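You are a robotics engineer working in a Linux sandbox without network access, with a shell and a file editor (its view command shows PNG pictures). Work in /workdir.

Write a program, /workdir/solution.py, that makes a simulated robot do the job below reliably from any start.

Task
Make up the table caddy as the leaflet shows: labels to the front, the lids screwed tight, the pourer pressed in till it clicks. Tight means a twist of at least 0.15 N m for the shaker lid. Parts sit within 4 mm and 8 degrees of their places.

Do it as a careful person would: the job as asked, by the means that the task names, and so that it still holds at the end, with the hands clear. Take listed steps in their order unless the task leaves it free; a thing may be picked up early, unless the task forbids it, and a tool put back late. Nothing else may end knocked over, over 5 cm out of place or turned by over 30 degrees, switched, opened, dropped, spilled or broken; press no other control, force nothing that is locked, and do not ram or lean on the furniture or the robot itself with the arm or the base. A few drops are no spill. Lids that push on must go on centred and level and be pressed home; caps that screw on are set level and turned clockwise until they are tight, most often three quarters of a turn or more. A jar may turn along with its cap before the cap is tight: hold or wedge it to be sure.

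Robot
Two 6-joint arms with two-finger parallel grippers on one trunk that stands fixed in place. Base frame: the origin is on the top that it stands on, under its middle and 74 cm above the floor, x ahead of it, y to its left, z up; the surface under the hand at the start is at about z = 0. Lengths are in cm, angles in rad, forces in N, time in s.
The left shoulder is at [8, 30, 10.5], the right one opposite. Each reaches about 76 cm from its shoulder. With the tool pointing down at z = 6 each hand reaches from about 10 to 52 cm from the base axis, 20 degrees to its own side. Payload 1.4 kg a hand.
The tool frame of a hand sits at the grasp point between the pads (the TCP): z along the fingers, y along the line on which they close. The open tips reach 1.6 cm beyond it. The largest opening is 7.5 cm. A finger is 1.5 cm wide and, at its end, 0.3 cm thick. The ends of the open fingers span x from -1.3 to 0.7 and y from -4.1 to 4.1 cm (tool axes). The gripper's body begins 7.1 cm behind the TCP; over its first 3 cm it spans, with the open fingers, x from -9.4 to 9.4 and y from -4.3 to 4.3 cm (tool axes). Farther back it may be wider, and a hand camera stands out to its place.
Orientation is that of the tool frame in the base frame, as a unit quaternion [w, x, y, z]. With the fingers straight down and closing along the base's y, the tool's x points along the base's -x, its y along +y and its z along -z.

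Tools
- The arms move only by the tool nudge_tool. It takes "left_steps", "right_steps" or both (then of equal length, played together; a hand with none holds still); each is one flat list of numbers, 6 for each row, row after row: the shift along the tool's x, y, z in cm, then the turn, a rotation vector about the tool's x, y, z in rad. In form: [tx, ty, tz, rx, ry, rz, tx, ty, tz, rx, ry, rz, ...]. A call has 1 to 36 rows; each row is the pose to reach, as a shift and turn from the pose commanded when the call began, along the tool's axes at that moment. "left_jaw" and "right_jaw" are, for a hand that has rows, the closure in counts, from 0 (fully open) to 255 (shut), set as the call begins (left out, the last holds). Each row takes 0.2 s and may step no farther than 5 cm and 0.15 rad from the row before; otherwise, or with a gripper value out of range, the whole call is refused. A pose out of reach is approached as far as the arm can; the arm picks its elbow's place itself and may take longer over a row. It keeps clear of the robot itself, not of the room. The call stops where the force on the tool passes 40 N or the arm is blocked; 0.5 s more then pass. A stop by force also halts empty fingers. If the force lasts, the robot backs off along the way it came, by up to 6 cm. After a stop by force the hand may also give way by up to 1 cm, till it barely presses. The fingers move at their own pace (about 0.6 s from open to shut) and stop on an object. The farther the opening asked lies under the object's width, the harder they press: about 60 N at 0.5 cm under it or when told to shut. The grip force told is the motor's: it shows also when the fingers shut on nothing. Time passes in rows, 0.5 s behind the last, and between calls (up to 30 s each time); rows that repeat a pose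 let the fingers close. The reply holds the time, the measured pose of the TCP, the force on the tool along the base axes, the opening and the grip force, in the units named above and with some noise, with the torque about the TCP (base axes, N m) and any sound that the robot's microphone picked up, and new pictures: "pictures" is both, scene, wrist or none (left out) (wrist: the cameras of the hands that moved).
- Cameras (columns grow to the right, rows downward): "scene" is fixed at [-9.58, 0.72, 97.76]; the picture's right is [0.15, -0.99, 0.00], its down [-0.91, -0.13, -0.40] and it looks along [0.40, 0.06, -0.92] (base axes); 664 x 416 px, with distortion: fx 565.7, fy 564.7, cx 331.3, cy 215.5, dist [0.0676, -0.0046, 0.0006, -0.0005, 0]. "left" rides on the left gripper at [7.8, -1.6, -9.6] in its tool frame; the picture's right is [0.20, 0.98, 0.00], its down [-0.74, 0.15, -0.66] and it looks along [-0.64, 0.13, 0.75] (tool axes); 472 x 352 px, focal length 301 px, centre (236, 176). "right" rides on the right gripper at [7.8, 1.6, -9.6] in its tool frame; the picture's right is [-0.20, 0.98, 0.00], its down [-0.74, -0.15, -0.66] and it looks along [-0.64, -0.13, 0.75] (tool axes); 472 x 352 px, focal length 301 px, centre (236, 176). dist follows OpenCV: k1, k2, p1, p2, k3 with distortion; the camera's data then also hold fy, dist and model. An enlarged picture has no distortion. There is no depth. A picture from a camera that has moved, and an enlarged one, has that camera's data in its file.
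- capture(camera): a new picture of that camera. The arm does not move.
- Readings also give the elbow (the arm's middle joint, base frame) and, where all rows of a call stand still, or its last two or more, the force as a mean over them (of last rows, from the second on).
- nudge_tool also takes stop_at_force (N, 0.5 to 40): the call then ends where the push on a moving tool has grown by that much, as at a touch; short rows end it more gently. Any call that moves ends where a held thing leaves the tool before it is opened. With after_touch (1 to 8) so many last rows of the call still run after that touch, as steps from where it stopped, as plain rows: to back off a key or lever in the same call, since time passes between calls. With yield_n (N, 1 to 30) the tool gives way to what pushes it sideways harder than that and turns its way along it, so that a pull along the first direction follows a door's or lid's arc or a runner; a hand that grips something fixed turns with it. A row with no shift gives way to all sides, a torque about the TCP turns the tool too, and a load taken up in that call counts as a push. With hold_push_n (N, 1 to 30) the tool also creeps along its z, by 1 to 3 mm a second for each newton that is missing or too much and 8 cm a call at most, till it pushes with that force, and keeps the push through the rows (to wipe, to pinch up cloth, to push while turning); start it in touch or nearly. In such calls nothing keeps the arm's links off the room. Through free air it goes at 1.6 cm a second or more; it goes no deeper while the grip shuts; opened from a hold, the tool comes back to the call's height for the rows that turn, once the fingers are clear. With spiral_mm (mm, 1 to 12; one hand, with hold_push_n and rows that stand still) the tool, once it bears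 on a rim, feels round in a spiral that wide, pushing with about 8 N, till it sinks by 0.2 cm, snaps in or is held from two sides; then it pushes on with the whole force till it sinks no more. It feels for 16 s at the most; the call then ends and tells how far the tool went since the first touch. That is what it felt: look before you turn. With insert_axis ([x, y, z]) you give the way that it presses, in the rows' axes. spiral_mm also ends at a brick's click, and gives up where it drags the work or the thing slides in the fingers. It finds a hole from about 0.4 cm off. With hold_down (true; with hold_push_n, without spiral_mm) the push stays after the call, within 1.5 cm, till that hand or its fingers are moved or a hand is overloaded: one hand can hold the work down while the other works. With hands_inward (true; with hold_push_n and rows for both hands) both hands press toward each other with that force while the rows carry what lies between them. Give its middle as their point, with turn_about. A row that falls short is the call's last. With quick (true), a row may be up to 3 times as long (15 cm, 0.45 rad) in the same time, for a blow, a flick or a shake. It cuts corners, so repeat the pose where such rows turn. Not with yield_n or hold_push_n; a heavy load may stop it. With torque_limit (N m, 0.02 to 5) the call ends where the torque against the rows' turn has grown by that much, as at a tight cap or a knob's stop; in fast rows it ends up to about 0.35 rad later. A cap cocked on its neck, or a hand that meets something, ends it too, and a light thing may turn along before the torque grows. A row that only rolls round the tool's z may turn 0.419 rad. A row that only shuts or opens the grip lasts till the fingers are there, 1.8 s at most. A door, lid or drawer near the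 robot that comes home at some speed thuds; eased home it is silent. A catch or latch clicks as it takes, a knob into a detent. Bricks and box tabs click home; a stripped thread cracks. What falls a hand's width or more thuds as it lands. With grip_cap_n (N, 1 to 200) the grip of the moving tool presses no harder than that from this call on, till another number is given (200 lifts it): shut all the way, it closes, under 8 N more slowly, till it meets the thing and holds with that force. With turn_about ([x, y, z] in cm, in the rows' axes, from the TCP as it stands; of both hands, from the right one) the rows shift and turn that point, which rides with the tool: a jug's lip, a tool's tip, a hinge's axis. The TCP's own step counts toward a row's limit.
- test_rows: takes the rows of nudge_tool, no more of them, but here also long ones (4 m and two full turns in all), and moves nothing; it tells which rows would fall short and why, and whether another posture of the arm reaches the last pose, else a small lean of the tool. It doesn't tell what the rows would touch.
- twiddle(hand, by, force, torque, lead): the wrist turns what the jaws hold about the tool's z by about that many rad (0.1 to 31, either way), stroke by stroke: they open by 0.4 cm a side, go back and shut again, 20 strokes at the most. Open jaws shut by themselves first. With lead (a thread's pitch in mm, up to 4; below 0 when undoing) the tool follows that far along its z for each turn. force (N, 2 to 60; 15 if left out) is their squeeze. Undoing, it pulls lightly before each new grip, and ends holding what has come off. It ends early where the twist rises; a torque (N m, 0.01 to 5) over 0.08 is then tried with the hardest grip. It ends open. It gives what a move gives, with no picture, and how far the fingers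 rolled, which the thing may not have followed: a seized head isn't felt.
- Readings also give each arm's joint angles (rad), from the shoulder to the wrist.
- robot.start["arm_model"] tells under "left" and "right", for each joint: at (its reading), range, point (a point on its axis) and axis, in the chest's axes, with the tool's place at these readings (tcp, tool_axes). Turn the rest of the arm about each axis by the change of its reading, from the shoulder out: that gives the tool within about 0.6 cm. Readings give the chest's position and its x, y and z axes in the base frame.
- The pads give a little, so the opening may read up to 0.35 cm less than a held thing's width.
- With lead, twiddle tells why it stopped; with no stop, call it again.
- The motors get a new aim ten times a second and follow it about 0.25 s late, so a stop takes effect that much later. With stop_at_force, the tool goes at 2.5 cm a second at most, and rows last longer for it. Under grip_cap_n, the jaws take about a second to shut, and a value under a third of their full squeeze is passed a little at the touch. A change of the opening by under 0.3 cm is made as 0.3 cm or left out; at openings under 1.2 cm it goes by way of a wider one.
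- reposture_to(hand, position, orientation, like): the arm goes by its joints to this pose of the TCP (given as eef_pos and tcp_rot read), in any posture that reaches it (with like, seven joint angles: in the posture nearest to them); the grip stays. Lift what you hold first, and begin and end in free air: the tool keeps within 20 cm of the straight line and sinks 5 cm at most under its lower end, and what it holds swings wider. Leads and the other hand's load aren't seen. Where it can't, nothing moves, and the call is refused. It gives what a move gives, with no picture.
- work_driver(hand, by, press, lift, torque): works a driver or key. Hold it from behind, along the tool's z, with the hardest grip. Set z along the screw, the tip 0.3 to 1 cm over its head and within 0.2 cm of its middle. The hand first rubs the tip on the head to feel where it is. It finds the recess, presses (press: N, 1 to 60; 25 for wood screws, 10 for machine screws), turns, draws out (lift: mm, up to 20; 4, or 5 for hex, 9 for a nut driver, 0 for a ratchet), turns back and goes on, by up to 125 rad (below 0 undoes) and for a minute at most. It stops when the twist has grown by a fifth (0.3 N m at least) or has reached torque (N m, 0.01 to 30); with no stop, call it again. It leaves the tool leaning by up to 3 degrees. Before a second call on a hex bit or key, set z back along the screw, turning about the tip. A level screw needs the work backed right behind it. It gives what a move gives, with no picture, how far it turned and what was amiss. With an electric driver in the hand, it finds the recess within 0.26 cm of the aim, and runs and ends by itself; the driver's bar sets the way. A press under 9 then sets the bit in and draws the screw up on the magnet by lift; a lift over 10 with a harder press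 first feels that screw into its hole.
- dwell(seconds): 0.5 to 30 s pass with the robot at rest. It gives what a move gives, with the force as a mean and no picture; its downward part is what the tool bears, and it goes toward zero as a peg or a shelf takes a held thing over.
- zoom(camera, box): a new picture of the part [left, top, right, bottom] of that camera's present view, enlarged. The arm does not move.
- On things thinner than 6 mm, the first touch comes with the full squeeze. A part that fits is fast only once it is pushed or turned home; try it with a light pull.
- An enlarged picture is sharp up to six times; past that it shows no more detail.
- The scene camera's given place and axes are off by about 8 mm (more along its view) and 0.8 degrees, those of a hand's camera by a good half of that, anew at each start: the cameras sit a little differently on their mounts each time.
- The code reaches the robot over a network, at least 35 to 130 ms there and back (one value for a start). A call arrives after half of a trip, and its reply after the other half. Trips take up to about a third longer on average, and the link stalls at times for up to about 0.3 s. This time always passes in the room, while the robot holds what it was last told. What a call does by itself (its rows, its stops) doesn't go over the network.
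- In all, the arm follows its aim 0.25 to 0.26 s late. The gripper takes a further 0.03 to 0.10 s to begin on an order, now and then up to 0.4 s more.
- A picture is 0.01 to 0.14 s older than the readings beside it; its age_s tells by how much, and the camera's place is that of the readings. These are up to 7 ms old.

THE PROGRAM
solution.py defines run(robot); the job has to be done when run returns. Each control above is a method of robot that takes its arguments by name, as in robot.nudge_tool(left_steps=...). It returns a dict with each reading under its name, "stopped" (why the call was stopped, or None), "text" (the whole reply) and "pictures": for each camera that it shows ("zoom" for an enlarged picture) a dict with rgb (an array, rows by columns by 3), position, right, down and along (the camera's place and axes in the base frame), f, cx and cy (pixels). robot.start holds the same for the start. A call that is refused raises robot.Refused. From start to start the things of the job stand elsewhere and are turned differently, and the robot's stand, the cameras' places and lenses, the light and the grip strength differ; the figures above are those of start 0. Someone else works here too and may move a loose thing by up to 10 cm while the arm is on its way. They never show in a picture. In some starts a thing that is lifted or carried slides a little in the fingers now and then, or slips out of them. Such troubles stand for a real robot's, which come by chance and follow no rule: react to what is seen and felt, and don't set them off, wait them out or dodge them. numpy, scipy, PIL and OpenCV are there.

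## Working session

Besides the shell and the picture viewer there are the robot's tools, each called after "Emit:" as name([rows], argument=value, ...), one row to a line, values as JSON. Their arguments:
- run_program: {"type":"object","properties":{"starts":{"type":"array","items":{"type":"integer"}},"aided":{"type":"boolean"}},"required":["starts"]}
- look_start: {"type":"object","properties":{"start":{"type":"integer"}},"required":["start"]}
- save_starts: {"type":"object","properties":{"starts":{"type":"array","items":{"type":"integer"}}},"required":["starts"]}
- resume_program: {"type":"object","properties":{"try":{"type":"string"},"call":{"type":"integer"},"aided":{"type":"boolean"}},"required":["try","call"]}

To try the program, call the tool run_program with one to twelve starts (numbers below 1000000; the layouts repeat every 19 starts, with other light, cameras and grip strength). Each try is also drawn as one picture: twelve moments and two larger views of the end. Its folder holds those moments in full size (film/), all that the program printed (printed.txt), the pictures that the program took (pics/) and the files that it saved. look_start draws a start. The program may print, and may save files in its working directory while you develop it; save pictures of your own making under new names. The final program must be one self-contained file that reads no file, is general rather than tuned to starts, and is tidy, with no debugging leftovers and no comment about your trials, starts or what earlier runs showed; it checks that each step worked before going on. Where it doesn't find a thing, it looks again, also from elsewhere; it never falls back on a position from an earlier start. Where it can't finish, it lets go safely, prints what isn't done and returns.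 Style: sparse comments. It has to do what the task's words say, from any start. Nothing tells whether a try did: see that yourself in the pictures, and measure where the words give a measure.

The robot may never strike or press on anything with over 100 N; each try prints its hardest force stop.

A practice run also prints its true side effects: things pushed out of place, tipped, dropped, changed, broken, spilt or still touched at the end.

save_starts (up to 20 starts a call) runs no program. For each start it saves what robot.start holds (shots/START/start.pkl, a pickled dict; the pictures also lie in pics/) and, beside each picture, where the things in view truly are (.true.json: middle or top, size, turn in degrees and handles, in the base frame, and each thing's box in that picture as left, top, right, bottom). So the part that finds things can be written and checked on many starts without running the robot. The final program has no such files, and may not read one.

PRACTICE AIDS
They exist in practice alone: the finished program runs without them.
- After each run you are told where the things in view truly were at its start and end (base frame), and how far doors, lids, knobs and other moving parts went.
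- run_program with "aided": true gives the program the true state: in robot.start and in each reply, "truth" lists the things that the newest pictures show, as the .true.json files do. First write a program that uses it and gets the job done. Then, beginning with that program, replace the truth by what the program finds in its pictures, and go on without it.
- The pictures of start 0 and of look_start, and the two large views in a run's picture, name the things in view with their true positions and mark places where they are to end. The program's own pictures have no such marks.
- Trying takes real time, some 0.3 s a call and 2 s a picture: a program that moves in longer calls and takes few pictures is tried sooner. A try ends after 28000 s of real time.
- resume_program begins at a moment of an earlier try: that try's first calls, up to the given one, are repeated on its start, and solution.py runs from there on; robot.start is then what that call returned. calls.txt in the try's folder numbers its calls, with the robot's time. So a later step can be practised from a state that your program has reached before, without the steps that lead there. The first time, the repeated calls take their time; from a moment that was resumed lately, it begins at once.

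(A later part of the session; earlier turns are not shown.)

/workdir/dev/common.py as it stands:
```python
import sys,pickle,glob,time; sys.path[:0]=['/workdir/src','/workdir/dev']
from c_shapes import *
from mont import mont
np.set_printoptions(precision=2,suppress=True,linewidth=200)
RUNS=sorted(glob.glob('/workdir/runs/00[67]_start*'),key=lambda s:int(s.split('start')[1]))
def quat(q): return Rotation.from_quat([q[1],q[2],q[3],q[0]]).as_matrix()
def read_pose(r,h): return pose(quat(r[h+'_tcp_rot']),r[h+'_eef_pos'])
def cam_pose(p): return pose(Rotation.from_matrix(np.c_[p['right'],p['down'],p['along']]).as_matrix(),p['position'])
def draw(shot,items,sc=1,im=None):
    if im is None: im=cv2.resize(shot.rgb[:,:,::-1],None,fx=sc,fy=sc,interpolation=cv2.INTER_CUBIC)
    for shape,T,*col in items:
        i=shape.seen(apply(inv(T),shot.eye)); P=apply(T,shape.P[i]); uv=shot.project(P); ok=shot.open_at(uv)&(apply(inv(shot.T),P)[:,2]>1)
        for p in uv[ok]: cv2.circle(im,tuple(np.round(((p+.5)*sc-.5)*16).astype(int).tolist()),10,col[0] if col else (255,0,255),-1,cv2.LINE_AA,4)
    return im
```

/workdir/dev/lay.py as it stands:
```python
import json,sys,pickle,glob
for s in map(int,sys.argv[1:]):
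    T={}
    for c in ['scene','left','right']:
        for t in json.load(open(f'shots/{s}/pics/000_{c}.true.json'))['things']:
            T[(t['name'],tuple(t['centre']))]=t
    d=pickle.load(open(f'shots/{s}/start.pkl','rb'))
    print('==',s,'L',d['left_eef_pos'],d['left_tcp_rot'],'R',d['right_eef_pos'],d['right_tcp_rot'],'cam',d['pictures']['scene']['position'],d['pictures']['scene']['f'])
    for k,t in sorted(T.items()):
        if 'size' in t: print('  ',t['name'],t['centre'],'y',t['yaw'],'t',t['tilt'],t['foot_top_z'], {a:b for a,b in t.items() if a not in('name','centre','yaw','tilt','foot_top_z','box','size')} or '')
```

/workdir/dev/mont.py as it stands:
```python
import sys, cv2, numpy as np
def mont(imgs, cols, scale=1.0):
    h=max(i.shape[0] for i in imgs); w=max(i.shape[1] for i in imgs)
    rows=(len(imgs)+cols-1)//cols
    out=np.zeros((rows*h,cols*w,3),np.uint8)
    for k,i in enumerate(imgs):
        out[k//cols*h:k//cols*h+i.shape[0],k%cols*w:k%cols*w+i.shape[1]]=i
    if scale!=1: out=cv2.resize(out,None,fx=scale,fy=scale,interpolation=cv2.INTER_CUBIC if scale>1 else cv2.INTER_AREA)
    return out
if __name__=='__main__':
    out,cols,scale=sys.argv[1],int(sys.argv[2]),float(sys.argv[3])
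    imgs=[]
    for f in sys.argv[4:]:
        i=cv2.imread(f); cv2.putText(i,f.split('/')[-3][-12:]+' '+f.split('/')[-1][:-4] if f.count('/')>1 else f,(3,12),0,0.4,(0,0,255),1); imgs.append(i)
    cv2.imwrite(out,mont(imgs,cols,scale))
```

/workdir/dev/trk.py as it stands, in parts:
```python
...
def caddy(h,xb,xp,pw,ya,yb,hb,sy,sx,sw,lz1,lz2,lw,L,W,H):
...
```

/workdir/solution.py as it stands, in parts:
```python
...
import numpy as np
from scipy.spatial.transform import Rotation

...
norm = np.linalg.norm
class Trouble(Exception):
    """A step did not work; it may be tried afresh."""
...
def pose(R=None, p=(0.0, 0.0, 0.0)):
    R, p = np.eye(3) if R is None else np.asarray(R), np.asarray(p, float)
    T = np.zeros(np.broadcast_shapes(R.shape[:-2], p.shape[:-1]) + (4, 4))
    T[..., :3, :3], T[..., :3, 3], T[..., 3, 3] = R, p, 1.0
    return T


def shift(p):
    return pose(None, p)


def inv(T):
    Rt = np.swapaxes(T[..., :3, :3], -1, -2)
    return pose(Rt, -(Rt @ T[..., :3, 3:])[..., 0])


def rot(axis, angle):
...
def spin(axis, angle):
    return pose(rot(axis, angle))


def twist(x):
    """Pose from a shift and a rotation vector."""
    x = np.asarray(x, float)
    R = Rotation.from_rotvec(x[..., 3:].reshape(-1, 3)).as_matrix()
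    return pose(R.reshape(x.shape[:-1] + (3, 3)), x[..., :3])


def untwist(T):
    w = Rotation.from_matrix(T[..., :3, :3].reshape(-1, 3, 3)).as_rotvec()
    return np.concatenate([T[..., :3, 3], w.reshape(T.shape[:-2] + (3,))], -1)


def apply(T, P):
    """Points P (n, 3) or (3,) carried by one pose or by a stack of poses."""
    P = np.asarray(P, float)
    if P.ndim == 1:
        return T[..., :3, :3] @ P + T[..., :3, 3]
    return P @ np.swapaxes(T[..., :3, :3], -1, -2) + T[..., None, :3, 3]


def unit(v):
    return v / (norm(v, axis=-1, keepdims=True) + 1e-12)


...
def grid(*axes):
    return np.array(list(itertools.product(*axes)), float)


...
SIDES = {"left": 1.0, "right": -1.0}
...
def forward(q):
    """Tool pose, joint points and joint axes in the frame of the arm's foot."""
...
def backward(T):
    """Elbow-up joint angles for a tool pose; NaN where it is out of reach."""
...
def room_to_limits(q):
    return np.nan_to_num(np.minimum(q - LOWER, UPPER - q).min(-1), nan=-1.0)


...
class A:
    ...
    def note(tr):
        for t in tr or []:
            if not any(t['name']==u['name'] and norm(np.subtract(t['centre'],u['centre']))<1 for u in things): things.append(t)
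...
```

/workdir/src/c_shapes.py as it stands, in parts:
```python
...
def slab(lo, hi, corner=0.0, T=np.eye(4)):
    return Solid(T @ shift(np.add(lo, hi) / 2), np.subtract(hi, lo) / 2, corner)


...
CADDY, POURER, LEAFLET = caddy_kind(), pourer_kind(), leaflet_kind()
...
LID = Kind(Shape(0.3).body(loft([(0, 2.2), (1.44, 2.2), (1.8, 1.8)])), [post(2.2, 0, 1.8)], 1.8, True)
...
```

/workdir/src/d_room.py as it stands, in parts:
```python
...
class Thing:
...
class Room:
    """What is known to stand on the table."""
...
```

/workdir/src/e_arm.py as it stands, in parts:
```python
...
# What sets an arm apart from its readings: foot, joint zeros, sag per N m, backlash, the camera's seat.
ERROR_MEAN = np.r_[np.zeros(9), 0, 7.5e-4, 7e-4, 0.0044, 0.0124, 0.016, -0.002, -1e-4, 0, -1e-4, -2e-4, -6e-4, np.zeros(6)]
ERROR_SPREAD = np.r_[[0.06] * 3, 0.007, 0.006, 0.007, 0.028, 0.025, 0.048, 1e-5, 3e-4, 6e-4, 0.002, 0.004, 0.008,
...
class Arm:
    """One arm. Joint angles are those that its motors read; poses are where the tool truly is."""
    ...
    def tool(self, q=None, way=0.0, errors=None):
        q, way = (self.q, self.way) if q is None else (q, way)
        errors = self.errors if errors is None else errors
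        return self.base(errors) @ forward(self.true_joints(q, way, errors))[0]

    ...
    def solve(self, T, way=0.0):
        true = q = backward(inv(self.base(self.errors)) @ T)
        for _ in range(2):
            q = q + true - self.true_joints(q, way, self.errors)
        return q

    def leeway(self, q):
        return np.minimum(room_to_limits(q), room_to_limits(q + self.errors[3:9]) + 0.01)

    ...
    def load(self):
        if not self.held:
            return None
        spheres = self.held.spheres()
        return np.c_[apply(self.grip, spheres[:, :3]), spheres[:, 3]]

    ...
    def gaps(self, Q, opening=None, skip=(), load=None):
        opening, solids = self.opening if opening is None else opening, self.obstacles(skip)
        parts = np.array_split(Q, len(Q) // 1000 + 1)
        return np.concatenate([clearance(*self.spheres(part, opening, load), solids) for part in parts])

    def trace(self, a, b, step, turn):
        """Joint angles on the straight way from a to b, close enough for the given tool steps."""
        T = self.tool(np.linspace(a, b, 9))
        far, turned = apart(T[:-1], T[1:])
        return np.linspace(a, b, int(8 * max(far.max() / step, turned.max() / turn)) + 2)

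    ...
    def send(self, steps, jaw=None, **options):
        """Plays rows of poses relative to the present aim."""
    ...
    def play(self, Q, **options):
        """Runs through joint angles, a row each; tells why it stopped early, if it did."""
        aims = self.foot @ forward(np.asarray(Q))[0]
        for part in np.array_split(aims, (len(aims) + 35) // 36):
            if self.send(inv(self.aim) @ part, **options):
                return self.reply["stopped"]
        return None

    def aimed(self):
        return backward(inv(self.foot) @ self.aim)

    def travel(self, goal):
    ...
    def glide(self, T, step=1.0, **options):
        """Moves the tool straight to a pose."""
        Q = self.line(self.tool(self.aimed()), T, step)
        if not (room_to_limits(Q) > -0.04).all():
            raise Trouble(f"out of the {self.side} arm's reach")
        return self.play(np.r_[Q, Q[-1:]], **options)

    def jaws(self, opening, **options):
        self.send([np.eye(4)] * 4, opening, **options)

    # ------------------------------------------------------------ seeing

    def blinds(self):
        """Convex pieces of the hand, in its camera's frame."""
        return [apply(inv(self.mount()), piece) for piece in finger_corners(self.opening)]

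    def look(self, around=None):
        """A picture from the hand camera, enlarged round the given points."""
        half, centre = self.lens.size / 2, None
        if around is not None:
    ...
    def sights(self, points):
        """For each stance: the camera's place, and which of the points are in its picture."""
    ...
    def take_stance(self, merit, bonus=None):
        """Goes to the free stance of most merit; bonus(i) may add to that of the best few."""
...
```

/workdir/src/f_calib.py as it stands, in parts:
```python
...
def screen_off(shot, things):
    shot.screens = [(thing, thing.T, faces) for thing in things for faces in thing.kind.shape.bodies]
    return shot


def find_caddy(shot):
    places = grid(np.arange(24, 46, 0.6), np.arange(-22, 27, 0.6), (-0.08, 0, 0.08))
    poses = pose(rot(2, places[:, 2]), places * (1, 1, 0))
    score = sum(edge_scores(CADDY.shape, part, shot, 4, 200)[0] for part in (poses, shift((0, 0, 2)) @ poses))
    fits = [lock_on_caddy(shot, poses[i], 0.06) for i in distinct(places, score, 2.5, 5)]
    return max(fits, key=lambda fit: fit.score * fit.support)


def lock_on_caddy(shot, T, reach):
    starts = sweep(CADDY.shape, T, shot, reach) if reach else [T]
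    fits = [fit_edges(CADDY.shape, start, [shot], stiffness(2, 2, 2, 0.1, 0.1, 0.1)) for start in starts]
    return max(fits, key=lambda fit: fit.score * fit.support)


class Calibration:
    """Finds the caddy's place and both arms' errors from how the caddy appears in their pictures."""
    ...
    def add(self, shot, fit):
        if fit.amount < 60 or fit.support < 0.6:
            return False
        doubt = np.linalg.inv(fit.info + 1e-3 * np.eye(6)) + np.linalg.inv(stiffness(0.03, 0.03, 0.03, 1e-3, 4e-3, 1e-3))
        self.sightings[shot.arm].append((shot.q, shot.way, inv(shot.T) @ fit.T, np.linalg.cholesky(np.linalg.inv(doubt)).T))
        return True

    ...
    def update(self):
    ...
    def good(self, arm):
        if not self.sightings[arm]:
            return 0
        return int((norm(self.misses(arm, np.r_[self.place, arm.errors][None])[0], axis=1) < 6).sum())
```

```bash
cd /workdir && python - <<'EOF'
s=open('src/e_arm.py').read()
s=s.replace("ERROR_MEAN = np.r_[np.zeros(9), 0, 7.5e-4, 7e-4, 0.0044, 0.0124, 0.016, -0.002, -1e-4, 0, -1e-4, -2e-4, -6e-4, np.zeros(6)]","ERROR_MEAN = np.r_[0.2, 0, -0.07, np.zeros(6), 0, 7.5e-4, 7e-4, 0.0044, 0.0124, 0.016,\n                   -0.002, -1e-4, 0, -1e-4, -2e-4, -6e-4, np.zeros(6)]")
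s=s.replace('''    # ------------------------------------------------------------ seeing
''','''    def rise(self):
        """Takes the hand straight up, leaning it outward as far as its wrist needs."""
        start, across = self.aim, rot(2, self.q[0])
        leans = across @ rot(1, -np.arange(0, 1.2, 0.02)) @ across.T
        Q = []
        for z in np.arange(start[2, 3], max(26.0, start[2, 3] + 1), 1.5):
            options = backward(inv(self.foot) @ pose(leans @ start[:3, :3], (*start[:2, 3], z)))
            Q += list(options[room_to_limits(options) > 0][:1])
        Q = [self.q] + Q
        self.play(np.concatenate([self.trace(a, b, 2.0, 0.1) for a, b in zip(Q, Q[1:])]))

    def park(self):
        rest = np.array([0.9 * self.sign, -0.5, 0.0, -0.25, 0.0, 0.0])
        if np.abs(self.q - rest).max() > 0.05:
            self.travel(rest)

    # ------------------------------------------------------------ seeing
''')
open('src/e_arm.py','w').write(s)
EOF
cat > src/h_bench.py <<'EOF'
from f_calib import *  # BUILD


# ---------------------------------------------------------------- getting to know the table

class Bench:
    """The two arms and what they have found out."""

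    def __init__(self, robot):
        self.robot, self.room = robot, Room()
        self.arms = [Arm(robot, side, self.room) for side in SIDES]
        self.arms[0].other, self.arms[1].other = self.arms[::-1]
        self.caddy = self.calibration = None
        self.shots = []

    def use(self, arm):
        arm.other.park()
        return arm

    def wake(self):
        self.room.unknown = [slab((14, -75, 0), (70, 75, 16)),
                             slab((0, -75, 0), (20, 75, 32), T=shift((43, 0, 0)) @ spin(1, np.pi / 6))]
        for arm in self.arms:
            arm.rise()
            arm.jaws(0)
        for arm in self.arms:
            arm.park()
        self.search_caddy()
        for arm in self.arms:
            self.study_caddy(self.use(arm), 5)

    def search_caddy(self):
        for y, arm in itertools.product((0, 12, -12), self.arms):
            points = grid((27, 43), y + np.arange(-24, 25, 6), (3,))
            eyes, seen = self.use(arm).sights(points)
            arm.take_stance(3 * seen.mean(1) + unit(eyes - points.mean(0))[:, 2])
            fit = find_caddy(arm.look())
            if fit.support > 0.68 and fit.amount > 200:
                self.caddy = self.room.add(Thing("caddy", CADDY, fit.T))
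                self.calibration = Calibration(self.arms, self.caddy)
                self.calibration.add(self.sight_caddy(arm)[0], fit)
                return self.calibration.update()
        raise Trouble("the caddy is not to be seen")

    def sight_caddy(self, arm):
        shot = screen_off(arm.look(), [thing for thing in self.room.things if thing is not self.caddy])
        self.shots.append(shot)
        return shot, lock_on_caddy(shot, self.caddy.T, 0.16 if self.calibration.good(arm) < 3 else 0.04)

    def study_caddy(self, arm, count):
        """Looks at the caddy from postures unlike those so far."""
        points = apply(self.caddy.T, grid((-5, 5), (-14, -5, 5, 14), (3,)))
        tried, goal = [q for q, *_ in self.calibration.sightings[arm]], self.calibration.good(arm) + count
        for _ in range(2 * count):
            eyes, seen = arm.sights(points)
            far = norm(eyes - points.mean(0), axis=1)
            novelty = np.min([norm((arm.postures - q) * (1.5, 1, 1, 1.5, 1.5, 0.6), axis=1) for q in tried or [arm.q]], 0)
            i = arm.take_stance(novelty - 0.03 * far - 10 * np.maximum(0.75 - seen.mean(1), 0) - (far > 42)
                                - ((eyes[:, 2] - 3) / far < 0.5))
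            tried.append(arm.postures[i])
            if self.calibration.add(*self.sight_caddy(arm)):
                self.calibration.update()
            if self.calibration.good(arm) >= goal:
                return
        raise Trouble(f"the {arm.side} arm could not be calibrated")
EOF
cat > dev/harness.py <<'EOF'
import pickle,time as _time,traceback
np.set_printoptions(precision=2,suppress=True,linewidth=200)
class Logged:
    def __init__(s,robot):
        s._r=robot; s.start=robot.start; s.Refused=robot.Refused; s.log=[('start',{},dict(robot.start))]; s.truth={}; s._t(robot.start)
    def _t(s,r):
        for t in r.get('truth') or []:
            if 'size' in t: s.truth[t['name'] if 'lid' not in t['name'] else 'lid %.0f %.0f'%(t['centre'][0],t['centre'][1])]=t
    def __getattr__(s,n):
        def f(**k):
            r=getattr(s._r,n)(**k); s._t(r); s.log.append((n,k,{a:({c:dict(p) for c,p in b.items()} if a=='pictures' else b) for a,b in r.items()})); return r
        return f
_run=run
def run(robot):
    global ROBOT
    ROBOT=R=Logged(robot); t=_time.process_time()
    try: _run(R)
    except Exception: print(traceback.format_exc()[-1500:])
    finally:
        print('calls',len(R.log),'cpu %.0f'%(_time.process_time()-t)); pickle.dump(R.log,open('log.pkl','wb'))
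EOF
cat > dev/build.py <<'EOF'
import sys,glob,re
# build.py [extra files...]: joins src/*.py (and the extras) into solution.py
parts=[open(f).read() for f in sorted(glob.glob('/workdir/src/*.py'))+sys.argv[1:]]
imports=[]; out=[]
for i,p in enumerate(parts):
    lines=[l for l in p.split('\n') if not l.endswith('# BUILD')]
    if 0<i<len(parts)-len(sys.argv[1:]):
        imports+=[l for l in lines if re.match(r'(from|import) ',l)]; lines=[l for l in lines if not re.match(r'(from|import) ',l)]
    out.append('\n'.join(lines).strip('\n'))
a='from scipy.spatial.transform import Rotation'
out[0]=out[0].replace(a,'\n'.join(sorted(set(imports+[a]))))
open('/workdir/solution.py','w').write('\n\n\n'.join(out)+'\n')
EOF
cat > dev/x1.py <<'EOF'
DOWN=np.diag([-1.,1,-1])
def tT(t): return pose(rot(2,np.radians(t['yaw']+90)),[t['centre'][0],t['centre'][1],t['foot_top_z'][0] if t['name']!='table number sign' else t['centre'][2]-7.1])
KINDS={'shaker lid':LID,'cheese shaker':SHAKER,'chilli shaker':SHAKER,'oregano shaker':SHAKER,'oil cruet':CRUET,'oil pourer':POURER,'table number sign':SIGN,'sign rest':REST,'caddy leaflet':LEAFLET,'white parts board':BOARD,'grey parts board':BOARD}
def tell(a,tag,T=None):
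    r=a.reply; h=a.side
    print(tag,'| stop',r['stopped'],'F',r[h+'_force'],'M',r[h+'_wrist_torque'],'op',r[h+'_opening'],r[h+'_grip_force'],'' if T is None else 'err %s'%(np.r_[a.tool()[:3,3]-T[:3,3],untwist(inv(T)@a.tool())[3:]*57.3]),[k+':'+str(v) for k,v in r.items() if 'sound' in k or 'heard' in k])
def truth(a,name):
    r=a.robot.capture(camera=a.side)
    for t in r['truth']:
        if t['name']==name and norm(np.array(t['centre'])[:2]-a.tool()[:2,3])<6: print('    truth',name,t['centre'],t['yaw'],t['tilt'],t['foot_top_z']); return t
def settle(a,T,n=2,tag='settle'):
    for i in range(n):
        q=a.solve(T,a.way); a.play([a.aimed()+(q-a.q)]*2); tell(a,'   '+tag,T)
def best(b,T0,T1,G,ups=(0,4)):
    out=[]
    for a in b.arms:
        L=np.min([a.leeway(a.solve(shift([0,0,u])@T@G)) for T in (T0,T1) for u in ups],0); L=np.minimum(L,.2)-.2*(1+G[:,2,2]); out.append((L.max(),a.side,a,G[L.argmax()]))
    return max(out)[2:]
def pick(b,a,th,G,w,up=4):
    b.use(a); T=th.T@G; a.jaws(min(7.5,w+2.4)); a.travel(a.solve(T@shift([0,0,-up]))); tell(a,'pre',T@shift([0,0,-up])); a.look(apply(th.T,th.kind.corners))
    a.glide(T); tell(a,'down',T); settle(a,T,1); a.look(apply(th.T,th.kind.corners)); a.jaws(0); tell(a,'shut',T); a.grip=inv(a.tool())@th.T; a.held=th
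    a.glide(shift([0,0,up])@T); tell(a,'lift'); a.look(apply(th.T,th.kind.corners))
def regrip(a):
    t=truth(a,a.held.name)
    if t:
        T=a.held.T.copy(); T[:3,3]+=np.array(t['centre'])-a.held.middle; print('    held off',T[:3,3]-a.held.T[:3,3]); a.grip=inv(a.tool())@T; a.held.T=T
def prepare(robot):
    b=Bench(robot); b.wake()
    for a in b.arms:
        b.use(a); P=grid(np.arange(14,60,5),b.caddy.T[1,3]+a.sign*np.arange(12,50,5),[3]); cov=np.zeros(len(P))
        for k in range(2): e,s=a.sights(P); i=a.take_stance((s*.1**cov).mean(1)*3); cov+=s[i]; a.look()
    for k,t in robot.truth.items():
        if t['name'] in KINDS:
            T=tT(t)
            if t['name']=='caddy leaflet' : T[2,3]=0
            b.room.add(Thing(t['name'],KINDS[t['name']],T))
    b.room.unknown=[]
    for a in b.arms: b.study_caddy(b.use(a),5); a.margin=1.3
    print('caddy',b.calibration.place,robot.truth['table caddy']['centre'],[b.calibration.good(a) for a in b.arms]); return b
def grips(h,n,tilts=(0,)): return np.array([pose(rot(2,y*2*np.pi/n)@rot(1,t)@DOWN,[0,0,h]) for y in range(n) for t in tilts])
def put_jar(b,name,key,h,tilts=(0,)):
    th=b.room[name]; goal=b.caddy.T@shift([POCKET_X,POCKETS[key],CADDY_FLOOR]); a,G=best(b,th.T,goal,grips(h,4,tilts)); print('==',name,a.side)
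    pick(b,a,th,G,4.6); regrip(a); T=goal@inv(a.grip); H=shift([0,0,3.3])@T; a.travel(a.solve(H)); tell(a,'hover',H); settle(a,H,2); truth(a,name); a.look()
    a.send([inv(a.aim)@shift([0,0,-z])@a.aim for z in np.arange(.4,4.1,.4)],stop_at_force=8); tell(a,'insert',T); truth(a,name)
    a.held=None; a.jaws(6); tell(a,'open',T); th.T=goal; a.glide(T@shift([0,0,-4.5])); truth(a,name)
def run(robot):
    b=prepare(robot)
    put_jar(b,'cheese shaker','cheese',4.8)
    jar=b.room['cheese shaker']; t=robot.truth['cheese shaker']; jar.T[:2,3]=t['centre'][:2]
    lid=min([t for t in b.room.things if t.kind is LID and t.T[1,3]>b.caddy.T[1,3]],key=lambda t:norm(t.T[:2,3]-jar.T[:2,3])); a=b.arms[0]
    G=grips(1.9,24); L=a.leeway(a.solve(lid.T@G)); g=a.gaps(np.nan_to_num(a.solve(lid.T@G)),6.6,(lid,)); G=G[(np.minimum(L,.2)+np.minimum(g,.3)).argmax()]
    pick(b,a,lid,G,4.4); regrip(a); seat=jar.T@shift([0,0,6.8]); ang=np.arange(-np.pi,np.pi,.05); Q=a.solve(seat@spin(2,ang)@inv(a.grip)); ok=a.leeway(Q)>0.02; k=np.where(ok,Q[:,5],-9).argmax(); print('q6',Q[k],Q[k-1])
    seat=seat@spin(2,ang[k]); H=shift([0,0,2.2])@seat@inv(a.grip); a.travel(a.solve(H)); settle(a,H,2); truth(a,'shaker lid'); a.look()
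    a.send([inv(a.aim)@shift([0,0,-z])@a.aim for z in np.arange(.3,3.1,.3)],stop_at_force=5); tell(a,'touch',seat@inv(a.grip)); truth(a,'shaker lid'); print(a.reply['text'])
    for stroke in range(3):
        for i in range(6):
            C=a.tool(a.aimed()); c=shift(jar.T[:3,3]); Q=a.solve(c@spin(2,-np.arange(1,7)*.1)@inv(c)@C)
            a.play(Q,torque_limit=.35,hold_push_n=4); tell(a,'turn %.2f z %.2f'%(a.q[5],a.tool()[2,3])); truth(a,'shaker lid')
            if a.reply['stopped']: print(a.reply['text']); break
        truth(a,'cheese shaker'); a.held=None; a.jaws(5.8); tell(a,'open')
        if i<5: break
        C=a.tool(); a.play(a.solve(c@spin(2,np.arange(1,37)*.1)@inv(c)@C)); a.jaws(0); tell(a,'shut')
    a.glide(shift([0,0,3])@a.tool()); truth(a,'shaker lid'); truth(a,'cheese shaker')
EOF
python dev/build.py dev/x1.py dev/harness.py; python dev/lay.py 2 4 8 14 16 | cut -c1-100 | grep -v 'board\|rest\|leaflet'
```

```text
== 2 L [21.38, 61.81, 11.56] [0.002, -0.002, 1.0, 0.005] R [39.75, -29.66, 12.18] [-0.011, 0.0, 1.0,
   cheese shaker [37.6, 54.3, 4.9] y -8.0 t 0 [0.8, 9.0] 
   chilli shaker [46.7, 45.5, 4.9] y -147.0 t 0 [0.8, 9.0] 
   oil cruet [43.3, -16.9, 7.1] y 156.0 t 0 [0.8, 13.4] 
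   oil pourer [26.9, -14.8, 4.1] y -88.0 t 0 [0.9, 7.3] 
   oregano shaker [42.6, -2.7, 4.9] y -22.0 t 0 [0.8, 9.0] 
   shaker lid [26.1, -5.8, 1.7] y -88.0 t 0 [0.8, 2.7] 
   shaker lid [30.7, 50.2, 1.7] y -90.0 t 0 [0.8, 2.7] 
   shaker lid [31.8, 38.8, 1.7] y -123.0 t 0 [0.8, 2.7] 
   table number sign [33.7, -10.0, 8.4] y -88.0 t 0 [1.3, 15.5] 
== 4 L [39.23, 29.64, 11.87] [-0.015, 0.0, 1.0, -0.003] R [39.7, -29.68, 12.23] [-0.012, -0.004, 1.0
   cheese shaker [41.0, 29.7, 4.9] y 96.0 t 0 [0.8, 9.0] 
   chilli shaker [34.8, 38.8, 4.9] y 16.0 t 0 [0.8, 9.0] 
   oil cruet [27.9, -13.6, 7.1] y 173.0 t 0 [0.8, 13.4] 
   oil pourer [21.5, -24.9, 4.1] y -94.0 t 0 [0.9, 7.3] 
   oregano shaker [36.4, -26.6, 4.9] y 52.0 t 0 [0.8, 9.0] 
   shaker lid [19.8, -17.3, 1.7] y -165.0 t 0 [0.8, 2.7] 
   shaker lid [25.7, 40.2, 1.7] y -90.0 t 0 [0.8, 2.7] 
   shaker lid [26.0, 29.9, 1.7] y 25.0 t 0 [0.8, 2.7] 
   table caddy [32.7, 8.0, 2.5] y -90.0 t 0 [0.0, 5.0] 
   table number sign [28.7, -20.9, 8.4] y -94.0 t 0 [1.3, 15.5] 
== 8 L [39.63, 29.72, 12.07] [-0.008, -0.001, 1.0, 0.0] R [30.45, -29.73, 12.6] [-0.008, 0.002, 1.0,
   breadbox lid [20.7, -42.0, -20.4] y -90.0 t 0 [-22.5, -18.3] 
   cheese shaker [40.9, 29.7, 4.9] y -36.0 t 0 [0.8, 9.0] 
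   chilli shaker [41.6, 41.7, 4.9] y 47.0 t 0 [0.8, 9.0] 
   oil cruet [41.4, -26.8, 7.1] y 155.0 t 0 [0.8, 13.4] 
   oil pourer [24.8, -23.9, 4.1] y -90.0 t 0 [0.9, 7.3] 
   oregano shaker [38.7, -12.3, 4.9] y -107.0 t 0 [0.8, 9.0] 
   shaker lid [25.0, -13.8, 1.7] y -77.0 t 0 [0.8, 2.7] 
   shaker lid [30.7, 40.2, 1.7] y -90.0 t 0 [0.8, 2.7] 
   shaker lid [32.3, 32.0, 1.7] y 134.0 t 0 [0.8, 2.7] 
   table caddy [37.7, 8.0, 2.5] y -90.0 t 0 [0.0, 5.0] 
   table number sign [31.8, -19.4, 8.4] y -90.0 t 0 [1.3, 15.5] 
== 14 L [19.06, 52.44, 12.42] [-0.007, -0.003, 1.0, -0.001] R [39.73, -29.69, 12.17] [-0.011, -0.002
   cheese shaker [48.2, 44.3, 4.9] y 115.0 t 0 [0.8, 9.0] 
   chilli shaker [40.1, 50.7, 4.9] y 140.0 t 0 [0.8, 9.0] 
   oil cruet [40.7, -17.8, 7.1] y -68.0 t 0 [0.8, 13.4] 
   oil pourer [29.2, -14.5, 4.1] y -90.0 t 0 [0.9, 7.3] 
   oregano shaker [43.1, -2.3, 4.9] y -54.0 t 0 [0.8, 9.0] 
   shaker lid [28.7, -5.5, 1.7] y -90.0 t 0 [0.8, 2.7] 
   shaker lid [30.7, 41.8, 1.7] y -90.0 t 0 [0.8, 2.7] 
   shaker lid [30.7, 50.2, 1.7] y -90.0 t 0 [0.8, 2.7] 
   table caddy [37.7, 18.0, 2.5] y -90.0 t 0 [0.0, 5.0] 
   table number sign [36.2, -10.0, 8.4] y -90.0 t 0 [1.3, 15.5] 
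== 16 L [39.63, 29.67, 11.84] [-0.008, 0.0, 1.0, -0.002] R [39.28, -29.7, 12.4] [-0.019, 0.001, 1.0,
   cheese shaker [43.0, 44.2, 4.9] y -60.0 t 0 [0.8, 9.0] 
   chilli shaker [37.4, 34.5, 4.9] y -173.0 t 0 [0.8, 9.0] 
   oil cruet [45.3, -13.1, 7.1] y -177.0 t 0 [0.8, 13.4] 
   oil pourer [28.9, -19.3, 4.1] y -91.0 t 0 [0.9, 7.3] 
   oregano shaker [37.7, -8.1, 4.9] y 91.0 t 0 [0.8, 9.0] 
   shaker lid [28.6, -10.3, 1.7] y -91.0 t 0 [0.8, 2.7] 
   shaker lid [30.7, 36.8, 1.7] y -90.0 t 0 [0.8, 2.7] 
   shaker lid [30.7, 45.2, 1.7] y -90.0 t 0 [0.8, 2.7] 
   table caddy [37.7, 13.0, 2.5] y -90.0 t 0 [0.0, 5.0] 
   table number sign [36.0, -15.0, 8.4] y -91.0 t 0 [1.3, 15.5] 
```

Emit:
run_program(starts=[4], aided=true)

```text
start 4: the program ran to its end; ended at 302 s after 154 calls; force stops 0; side effects: caddy base is still touched; caddy cheese lid is still touched; picture: runs/008_start4/film.png
truly, at the start (base frame, cm): cheese shaker middle [41.0, 29.7, 4.9], turned 96.0 degrees; chilli shaker middle [34.8, 38.8, 4.9], turned 16.0 degrees; oregano shaker middle [36.4, -26.6, 4.9], turned 52.0 degrees; oil cruet middle [27.9, -13.6, 7.1], turned 173.0 degrees; table number sign middle [28.7, -20.9, 8.4], turned -94.0 degrees; shaker lid middle [26.0, 29.9, 1.7], turned 25.0 degrees; shaker lid middle [25.7, 40.2, 1.7], turned -90.0 degrees; shaker lid middle [19.8, -17.3, 1.7], turned -165.0 degrees; oil pourer middle [21.5, -24.9, 4.1], turned -94.0 degrees; white parts board middle [31.7, 36.0, 0.4], turned -90.0 degrees; sign rest middle [28.8, -20.8, 2.6], turned -94.0 degrees; grey parts board middle [29.3, -20.9, 1.1], turned -94.0 degrees; napkin middle [31.2, -47.1, 1.6], its own corners [[35.2, -50.3, 0.1], [30.0, -56.2, 1.6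], [20.8, -44.1, 0.1], [41.0, -34.5, 0.1]], 34% lying open; table caddy middle [32.7, 8.0, 2.5], turned -90.0 degrees; caddy leaflet middle [55.9, 3.1, 13.3], turned -86.0 degrees
truly, at the end (base frame, cm): cheese shaker middle [30.2, 26.0, 7.0], turned -79.0 degrees; chilli shaker middle [34.5, 40.3, 4.9], turned 17.0 degrees; oregano shaker middle [36.4, -26.6, 4.9], turned 52.0 degrees; oil cruet middle [27.9, -13.6, 7.1], turned 173.0 degrees; table number sign middle [28.7, -20.9, 8.4], turned -94.0 degrees; shaker lid middle [29.5, 25.7, 11.0], turned -50.0 degrees; shaker lid middle [25.4, 41.5, 1.7], turned -89.0 degrees; shaker lid middle [19.8, -17.3, 1.7], turned -165.0 degrees; oil pourer middle [21.5, -24.9, 4.1], turned -94.0 degrees; table caddy middle [34.3, 15.2, 3.9], turned -79.0 degrees; white parts board middle [31.5, 37.5, 0.4], turned -89.0 degrees; caddy leaflet middle [56.5, 3.3, 13.3], turned -86.0 degrees; napkin middle [31.2, -47.1, 1.6], its own corners [[35.2, -50.3, 0.1], [30.0, -56.2, 1.6], [20.8, -44.1, 0.1], [41.0, -34.5, 0.1]], 34% lying open; sign rest middle [28.8, -20.8, 2.6], turned -94.0 degrees; grey parts board middle [29.3, -20.9, 1.1], turned -94.0 degrees
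r [31.3, 19.7, 5.1] -95.0 0 [1.0, 9.2]
open | stop None F [-0.1, -0.3, 0.3] M [0.01, 0.05, 0.02] op 5.78 0.1  []
shut | stop None F [-0.4, -0.1, 0.3] M [0.0, -0.06, -0.03] op 4.28 54.4  []
turn 1.37 z 9.27 | stop None F [1.0, 1.1, 5.5] M [0.05, 0.16, 0.05] op 4.28 54.0  []
    truth shaker lid [31.2, 19.7, 9.4] 132.0 1 [8.4, 10.3]
turn 0.81 z 9.22 | stop None F [-0.8, 0.3, 4.9] M [0.03, 0.06, 0.06] op 4.28 53.5  []
    truth shaker lid [31.2, 19.7, 9.3] 98.0 1 [8.4, 10.3]
turn 0.27 z 9.18 | stop None F [1.1, -0.5, 5.7] M [-0.03, 0.03, 0.05] op 4.28 53.9  []
    truth shaker lid [31.2, 19.7, 9.3] 64.0 1 [8.4, 10.3]
turn -0.25 z 9.14 | stop None F [-1.5, 0.7, 3.7] M [0.03, 0.03, 0.04] op 4.28 53.7  []
    truth shaker lid [31.3, 19.7, 9.3] 29.0 0 [8.3, 10.2]
turn -0.78 z 9.10 | stop None F [0.8, -0.5, 5.5] M [-0.07, -0.02, 0.03] op 4.28 53.5  []
    truth shaker lid [31.3, 19.7, 9.2] -5.0 0 [8.3, 10.2]
turn -1.33 z 9.10 | stop None F [0.6, -0.3, 5.5] M [-0.16, -0.09, 0.06] op 4.28 53.9  []
    truth shaker lid [31.3, 19.7, 9.2] -39.0 0 [8.3, 10.2]
    truth cheese shaker [31.3, 19.7, 5.1] -95.0 0 [1.0, 9.2]
open | stop None F [0.1, -0.2, 0.6] M [0.02, 0.05, 0.05] op 5.78 0.1  []
shut | stop None F [1.8, 1.9, 2.5] M [0.03, 0.0, -0.01] op 0.0 36.7  []
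turn 1.38 z 8.18 | stop None F [0.6, 2.2, 3.3] M [-0.03, 0.04, 0.01] op 0.0 36.8  []
    truth shaker lid [29.9, 18.5, 9.6] -34.0 13 [8.1, 11.1]
turn 0.81 z 7.64 | stop None F [1.8, 1.1, 3.7] M [0.03, 0.06, 0.01] op 0.0 36.8  []
    truth shaker lid [29.9, 18.5, 9.6] -34.0 13 [8.1, 11.1]
turn 0.28 z 6.64 | stop None F [1.9, 1.0, -0.5] M [0.0, -0.08, 0.05] op 0.0 36.8  []
    truth shaker lid [29.4, 18.6, 9.6] -33.0 13 [8.1, 11.1]
turn -0.25 z 6.49 | stop None F [5.1, -0.6, 4.4] M [0.0, 0.03, -0.01] op 0.0 36.4  []
    truth shaker lid [29.1, 18.6, 9.6] -33.0 12 [8.1, 11.1]
turn -0.75 z 5.96 | stop None F [1.2, -0.1, 0.6] M [-0.02, -0.04, -0.02] op 0.0 37.2  []
    truth shaker lid [29.3, 20.6, 9.5] -35.0 10 [8.1, 10.9]
turn -1.32 z 5.42 | stop None F [-0.5, -4.7, 4.1] M [0.12, -0.11, -0.03] op 0.0 36.1  []
    truth shaker lid [29.3, 20.8, 9.5] -35.0 11 [8.1, 11.0]
    truth cheese shaker [29.7, 20.1, 5.5] -88.0 11 [0.9, 10.1]
open | stop None F [-3.2, -5.0, 2.5] M [0.0, -0.16, -0.17] op 5.81 0.0  []
shut | stop None F [1.9, -3.0, 4.4] M [-0.27, 0.36, 0.43] op 2.62 54.2  []
    truth shaker lid [29.5, 25.7, 11.0] -50.0 10 [9.6, 12.3]
    truth cheese shaker [30.2, 26.0, 7.0] -79.0 10 [2.4, 11.5]
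calls 155 cpu 13
```

```bash
cd /workdir && head -60 runs/008_start4/printed.txt | cut -c1-330
```

```text
caddy [32.72  7.91  0.  ] [32.7, 8.0, 2.5] [11, 10]
== cheese shaker left
pre | stop None F [-0.2, -1.1, -0.3] M [-0.03, -0.01, -0.04] op 7.0 0.1 err [ 0.02  0.05  0.14  0.27 -0.15  0.14] []
down | stop None F [1.1, 0.2, -0.6] M [-0.03, -0.04, -0.02] op 7.0 0.0 err [ 0.1  -0.04  0.35  0.4  -0.2   0.14] []
   settle | stop None F [-1.6, 0.6, -0.5] M [0.0, -0.02, -0.01] op 7.0 0.0 err [-0.17 -0.05 -0.22 -0.17 -0.    0.01] []
shut | stop None F [0.1, 0.0, -0.3] M [0.04, -0.05, 0.02] op 4.56 53.9 err [-0.1  -0.03 -0.22 -0.22  0.07  0.04] []
lift | stop None F [-3.0, -0.3, -2.4] M [0.01, -0.01, 0.02] op 4.56 53.5  []
    truth cheese shaker [40.8, 29.7, 8.4] 96.0 1 [4.3, 12.6]
    held off [-0.12 -0.09  0.01]
hover | stop None F [0.0, 0.7, -1.9] M [0.04, 0.02, 0.03] op 4.56 54.0 err [ 0.    0.12 -0.27  0.24  0.26 -0.71] []
   settle | stop None F [0.9, 1.1, -1.0] M [0.01, -0.02, 0.01] op 4.56 53.9 err [-0.02 -0.06 -0.18  0.28  0.    0.35] []
   settle | stop None F [-0.2, 1.0, -0.6] M [0.0, 0.01, -0.03] op 4.56 53.7 err [-0.06 -0.05 -0.06  0.11 -0.16  0.29] []
    truth cheese shaker [31.2, 19.5, 8.0] -90.0 1 [3.8, 12.1]
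insert | stop stopped in row 10 (left hand): the force on the tool changed by as much as was asked; the commanded pose now lies on the row's line, as far along as the tool got F [-0.4, 0.2, -0.1] M [0.03, 0.0, -0.04] op 4.56 54.5 err [-0.07  0.03  0.42 -0.14 -0.03  0.16] []
    truth cheese shaker [31.2, 19.6, 5.1] -90.0 1 [1.0, 9.3]
open | stop None F [-0.2, 0.7, 0.0] M [0.03, -0.03, 0.03] op 5.95 0.0 err [-0.    0.01  0.37 -0.22 -0.1   0.18] []
    truth cheese shaker [31.3, 19.6, 5.1] -90.0 0 [1.0, 9.2]
pre | stop None F [-1.4, 0.5, -0.2] M [-0.01, 0.01, -0.03] op 6.77 0.1 err [ 0.12 -0.07  0.01  0.81  0.14  0.87] []
down | stop None F [-0.1, -0.6, 0.2] M [0.04, 0.0, 0.02] op 6.77 0.0 err [ 0.01 -0.02  0.03  0.35  0.04  0.46] []
   settle | stop None F [-0.1, 0.2, 0.6] M [0.01, 0.0, -0.01] op 6.77 0.0 err [-0.04 -0.   -0.05  0.13 -0.07  0.36] []
shut | stop None F [0.5, -0.9, 0.6] M [0.01, 0.02, 0.0] op 4.28 53.7 err [-0.03  0.01 -0.07 -0.    0.12  0.2 ] []
lift | stop None F [-0.2, 0.2, -0.4] M [0.01, -0.02, 0.01] op 4.28 53.6  []
    truth shaker lid [26.0, 29.9, 5.5] 26.0 0 [4.6, 6.5]
    held off [0.01 0.01 0.06]
q6 [-0.23 -0.03  0.41 -0.33 -0.01  1.98] [-0.23 -0.02  0.4  -0.33 -0.01  1.93]
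   settle | stop None F [-0.9, 1.3, -1.5] M [-0.01, 0.03, -0.03] op 4.28 54.2 err [ 0.15 -0.01 -0.09  0.09 -0.02 -0.06] []
   settle | stop None F [-0.6, 0.4, 0.4] M [-0.01, -0.01, -0.03] op 4.28 53.5 err [ 0.08  0.   -0.06  0.11 -0.01 -0.06] []
    truth shaker lid [31.3, 19.7, 10.7] 11.0 0 [9.7, 11.6]
touch | stop stopped in row 7 (left hand): the force on the tool changed by as much as was asked; the commanded pose now lies on the row's line, as far along as the tool got F [-1.1, 0.3, -0.4] M [0.02, -0.02, -0.01] op 4.28 54.3 err [ 0.03  0.05  1.01  0.11  0.03 -0.08] []
    truth shaker lid [31.3, 19.7, 9.6] 12.0 0 [8.6, 10.5]
time_s: 229.7
left_eef_pos: [31.31, 19.91, 10.37]
left_tcp_rot: [0.012, 0.769, -0.638, -0.018]
left_force: [-1.1, 0.3, -0.4]
left_wrist_torque: [0.02, -0.02, -0.01]
left_opening: 4.28
left_grip_force: 54.3
left_joint angles: [0.227, -0.035, 0.0, 1.943, 1.276, 1.566, 1.984]
left_elbow: [7.1, 29.81, 36.9]
right_eef_pos: [19.3, -46.51, 30.1]
right_tcp_rot: [0.328, 0.407, 0.838, -0.157]
right_force: [0.9, -0.8, -0.4]
right_wrist_torque: [-0.02, -0.01, 0.0]
right_opening: 0.0
right_grip_force: 39.6
right_joint angles: [-0.892, -0.494, 0.0, 1.566, 1.323, 1.576, 0.01]
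right_elbow: [-0.62, -21.8, 33.7]
left joints allow a turn about the tool's z of: [4.189, 0.0]
chest position: [-0.01, 0.0, 10.49]
chest axes: [[1.0, 0.0, 0.0], [0.0, 1.0, 0.0], [0.0, 0.0, 1.0]]
stopped in row 7 (left hand): the force on the tool changed by as much as was asked; the commanded pose now lies on the row's line, as far along as the tool got
turn 1.38 z 10.29 | stop None F [-1.2, 1.2, 5.7] M [0.05, 0.1, 0.05] op 4.28 53.9  []
    truth shaker lid [31.2, 19.6, 9.5] -22.0 1 [8.6, 10.5]
turn 0.82 z 10.22 | stop None F [-0.1, 0.4, 5.9] M [0.14, 0.07, 0.11] op 4.28 53.8  []
    truth shaker lid [31.1, 19.7, 9.5] -57.0 1 [8.5, 10.5]
turn 0.29 z 10.21 | stop None F [0.6, 0.0, 5.8] M [0.11, 0.05, 0.09] op 4.28 53.8  []
    truth shaker lid [31.2, 19.7, 9.5] -91.0 1 [8.5, 10.5]
turn -0.24 z 10.16 | stop None F [0.7, -1.3, 5.4] M [0.04, 0.1, 0.0] op 4.28 54.0  []
    truth shaker lid [31.2, 19.7, 9.5] -125.0 1 [8.5, 10.4]
turn -0.76 z 10.15 | stop None F [2.1, -1.0, 5.9] M [0.03, -0.05, 0.08] op 4.28 53.9  []
```

```bash
cd /workdir
cat > dev/c9.py <<'EOF'
from common import *
L=pickle.load(open(sys.argv[1]+'/log.pkl','rb')); aim={h:read_pose(L[0][2],h) for h in SIDES}; E=[];Tq=[];ok={h:True for h in SIDES}
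for n,k,r in L[1:]:
    if n!='nudge_tool': continue
    for h in SIDES:
        if h+'_steps' in k:
            aim[h]=aim[h]@twist(np.array(k[h+'_steps'][-6:])); ok[h]&=not r['stopped'] and 'hold_push_n' not in k
            if not ok[h]: continue
            f=shift([6,30*SIDES[h],0]); q=backward(inv(f)@read_pose(r,h)); T,p,a=forward(q); F=np.array(r.get(h+'_mean force',r[h+'_force'])); M=np.array(r[h+'_wrist_torque'])
            E.append(q-backward(inv(f)@aim[h])); Tq.append((a*(np.cross((T[:3,3]-p)/100,F)+M)).sum(1))
E,Tq=np.array(E),np.array(Tq); print(len(E))
for j in range(6):
    c=np.polyfit(Tq[:,j],E[:,j],1); print(j,'k',1/c[0],'off',np.degrees(c[1]),'std',np.degrees(E[:,j].std()),'res',np.degrees((E[:,j]-np.polyval(c,Tq[:,j])).std()),'tau std',Tq[:,j].std())
EOF
python dev/c9.py runs/008_start4
python - <<'EOF'
s=open('/workdir/dev/x1.py').read()
s=s[:s.index('def run(robot):')].replace('CADDY_FLOOR','1.0')
open('/workdir/dev/xlib.py','w').write(s)
open('/workdir/dev/x2.py','w').write('''
def run(robot):
    b=prepare(robot); a=b.use(b.arms[0]); T=pose(DOWN,[22,8,12]); a.travel(a.solve(T))
    def watch(tag):
        o=[]
        for i in range(4):
            o.append(np.r_[(a.read[:3,3]-a.aim[:3,3])*10,a.reply['left_force']].round(1)); a.note(robot.dwell(seconds=.5))
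        print(tag,*o)
    watch('travel')
    for d in ([0,0,-4],[0,0,-.1],[0,0,-.1],[0,0,.1],[0,0,.1],[0,0,.1],[.1,0,0],[.1,0,0],[-.1,0,0],[-.1,0,0],[0,.1,0],[0,.1,0],[0,-.1,0],[0,-.1,0],[0,0,4]):
        p0=a.read[:3,3]; n=4 if norm(d)>1 else 1; a.send([inv(a.aim)@shift(np.array(d)*min(i+1,n)/n)@a.aim for i in range(n+1)]); watch(str(d))
    put_jar(b,'cheese shaker','cheese',4.8)
    jar=b.room['cheese shaker']; t=robot.truth['cheese shaker']; jar.T[:2,3]=t['centre'][:2]
    lid=min([t for t in b.room.things if t.kind is LID and t.T[1,3]>b.caddy.T[1,3]],key=lambda t:norm(t.T[:2,3]-jar.T[:2,3])); a=b.arms[0]
    G=grips(1.9,24); L=a.leeway(a.solve(lid.T@G)); g=a.gaps(np.nan_to_num(a.solve(lid.T@G)),6.6,(lid,)); G=G[(np.minimum(L,.2)+np.minimum(g,.3)).argmax()]
    pick(b,a,lid,G,4.4); regrip(a); seat=jar.T@shift([0,0,7.6]); ang=np.arange(-np.pi,np.pi,.05); Q=a.solve(seat@spin(2,ang)@inv(a.grip)); ok=a.leeway(Q)>0.02; k=np.where(ok,Q[:,5],-9).argmax()
    seat=seat@spin(2,ang[k]); H=shift([0,0,1.2])@seat@inv(a.grip); a.travel(a.solve(H)); settle(a,H,2); truth(a,'shaker lid'); a.look()
    S=seat@inv(a.grip); c=shift(jar.T[:3,3]); a.glide(shift([0,0,-.7])@S,.3); tell(a,'set',S); truth(a,'shaker lid'); z=0
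    for stroke in range(5):
        for i in range(6):
            Q=a.solve(shift([0,0,z-.7])@c@spin(2,-i*.6-np.arange(1,7)*.1)@inv(c)@S)
            a.play(Q,torque_limit=.35); t=[t for t in a.robot.capture(camera='left')['truth'] if t['name']=='shaker lid' and t['centre'][2]>5][0]; r=a.reply
            print('turn %.2f z %.2f'%(a.q[5],a.tool()[2,3]),r['left_force'],r['left_wrist_torque'],t['centre'],t['yaw'],t['tilt'],r['stopped'])
            if a.reply['stopped']: print(a.reply['text'][-300:]); break
        stop=a.reply['stopped']; truth(a,'cheese shaker'); C=a.tool(); z=C[2,3]-S[2,3]; a.look(); a.glide(C); a.held=None; a.jaws(5.8); tell(a,'open')
        if stop: break
        a.play(a.solve(shift([0,0,z])@c@spin(2,np.arange(-35,1)*.1)@inv(c)@S)); a.jaws(0); tell(a,'shut')
    a.glide(shift([0,0,3])@a.tool()); truth(a,'shaker lid'); truth(a,'cheese shaker'); a.look()
''')
EOF
python dev/build.py dev/xlib.py dev/x2.py dev/harness.py
```

```text
48
0 k 1646.840708805098 off -0.08235563589153132 std 0.5227301865350966 res 0.5226166896285763 tau std 0.3130770166103524
1 k 380.1883271026415 off 0.05703111644837776 std 0.3516887136107382 res 0.34932411538297037 tau std 0.2701579853925289
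2 k 178.2189059922275 off 0.06404542334783848 std 0.36812066719002456 res 0.33057518059886815 tau std 0.5037952758437919
3 k -274.0760159403241 off -0.07422341728649837 std 0.35253301220695327 res 0.3456214681590179 tau std 0.33228574077927736
4 k 386.08749632296616 off 0.11500300114499112 std 0.44238422724135623 res 0.44202273103598555 tau std 0.12048723869218315
5 k -1322.1216300921967 off 0.06179403355231624 std 0.4027659337087531 res 0.4027559828448507 tau std 0.06533078126801359
```

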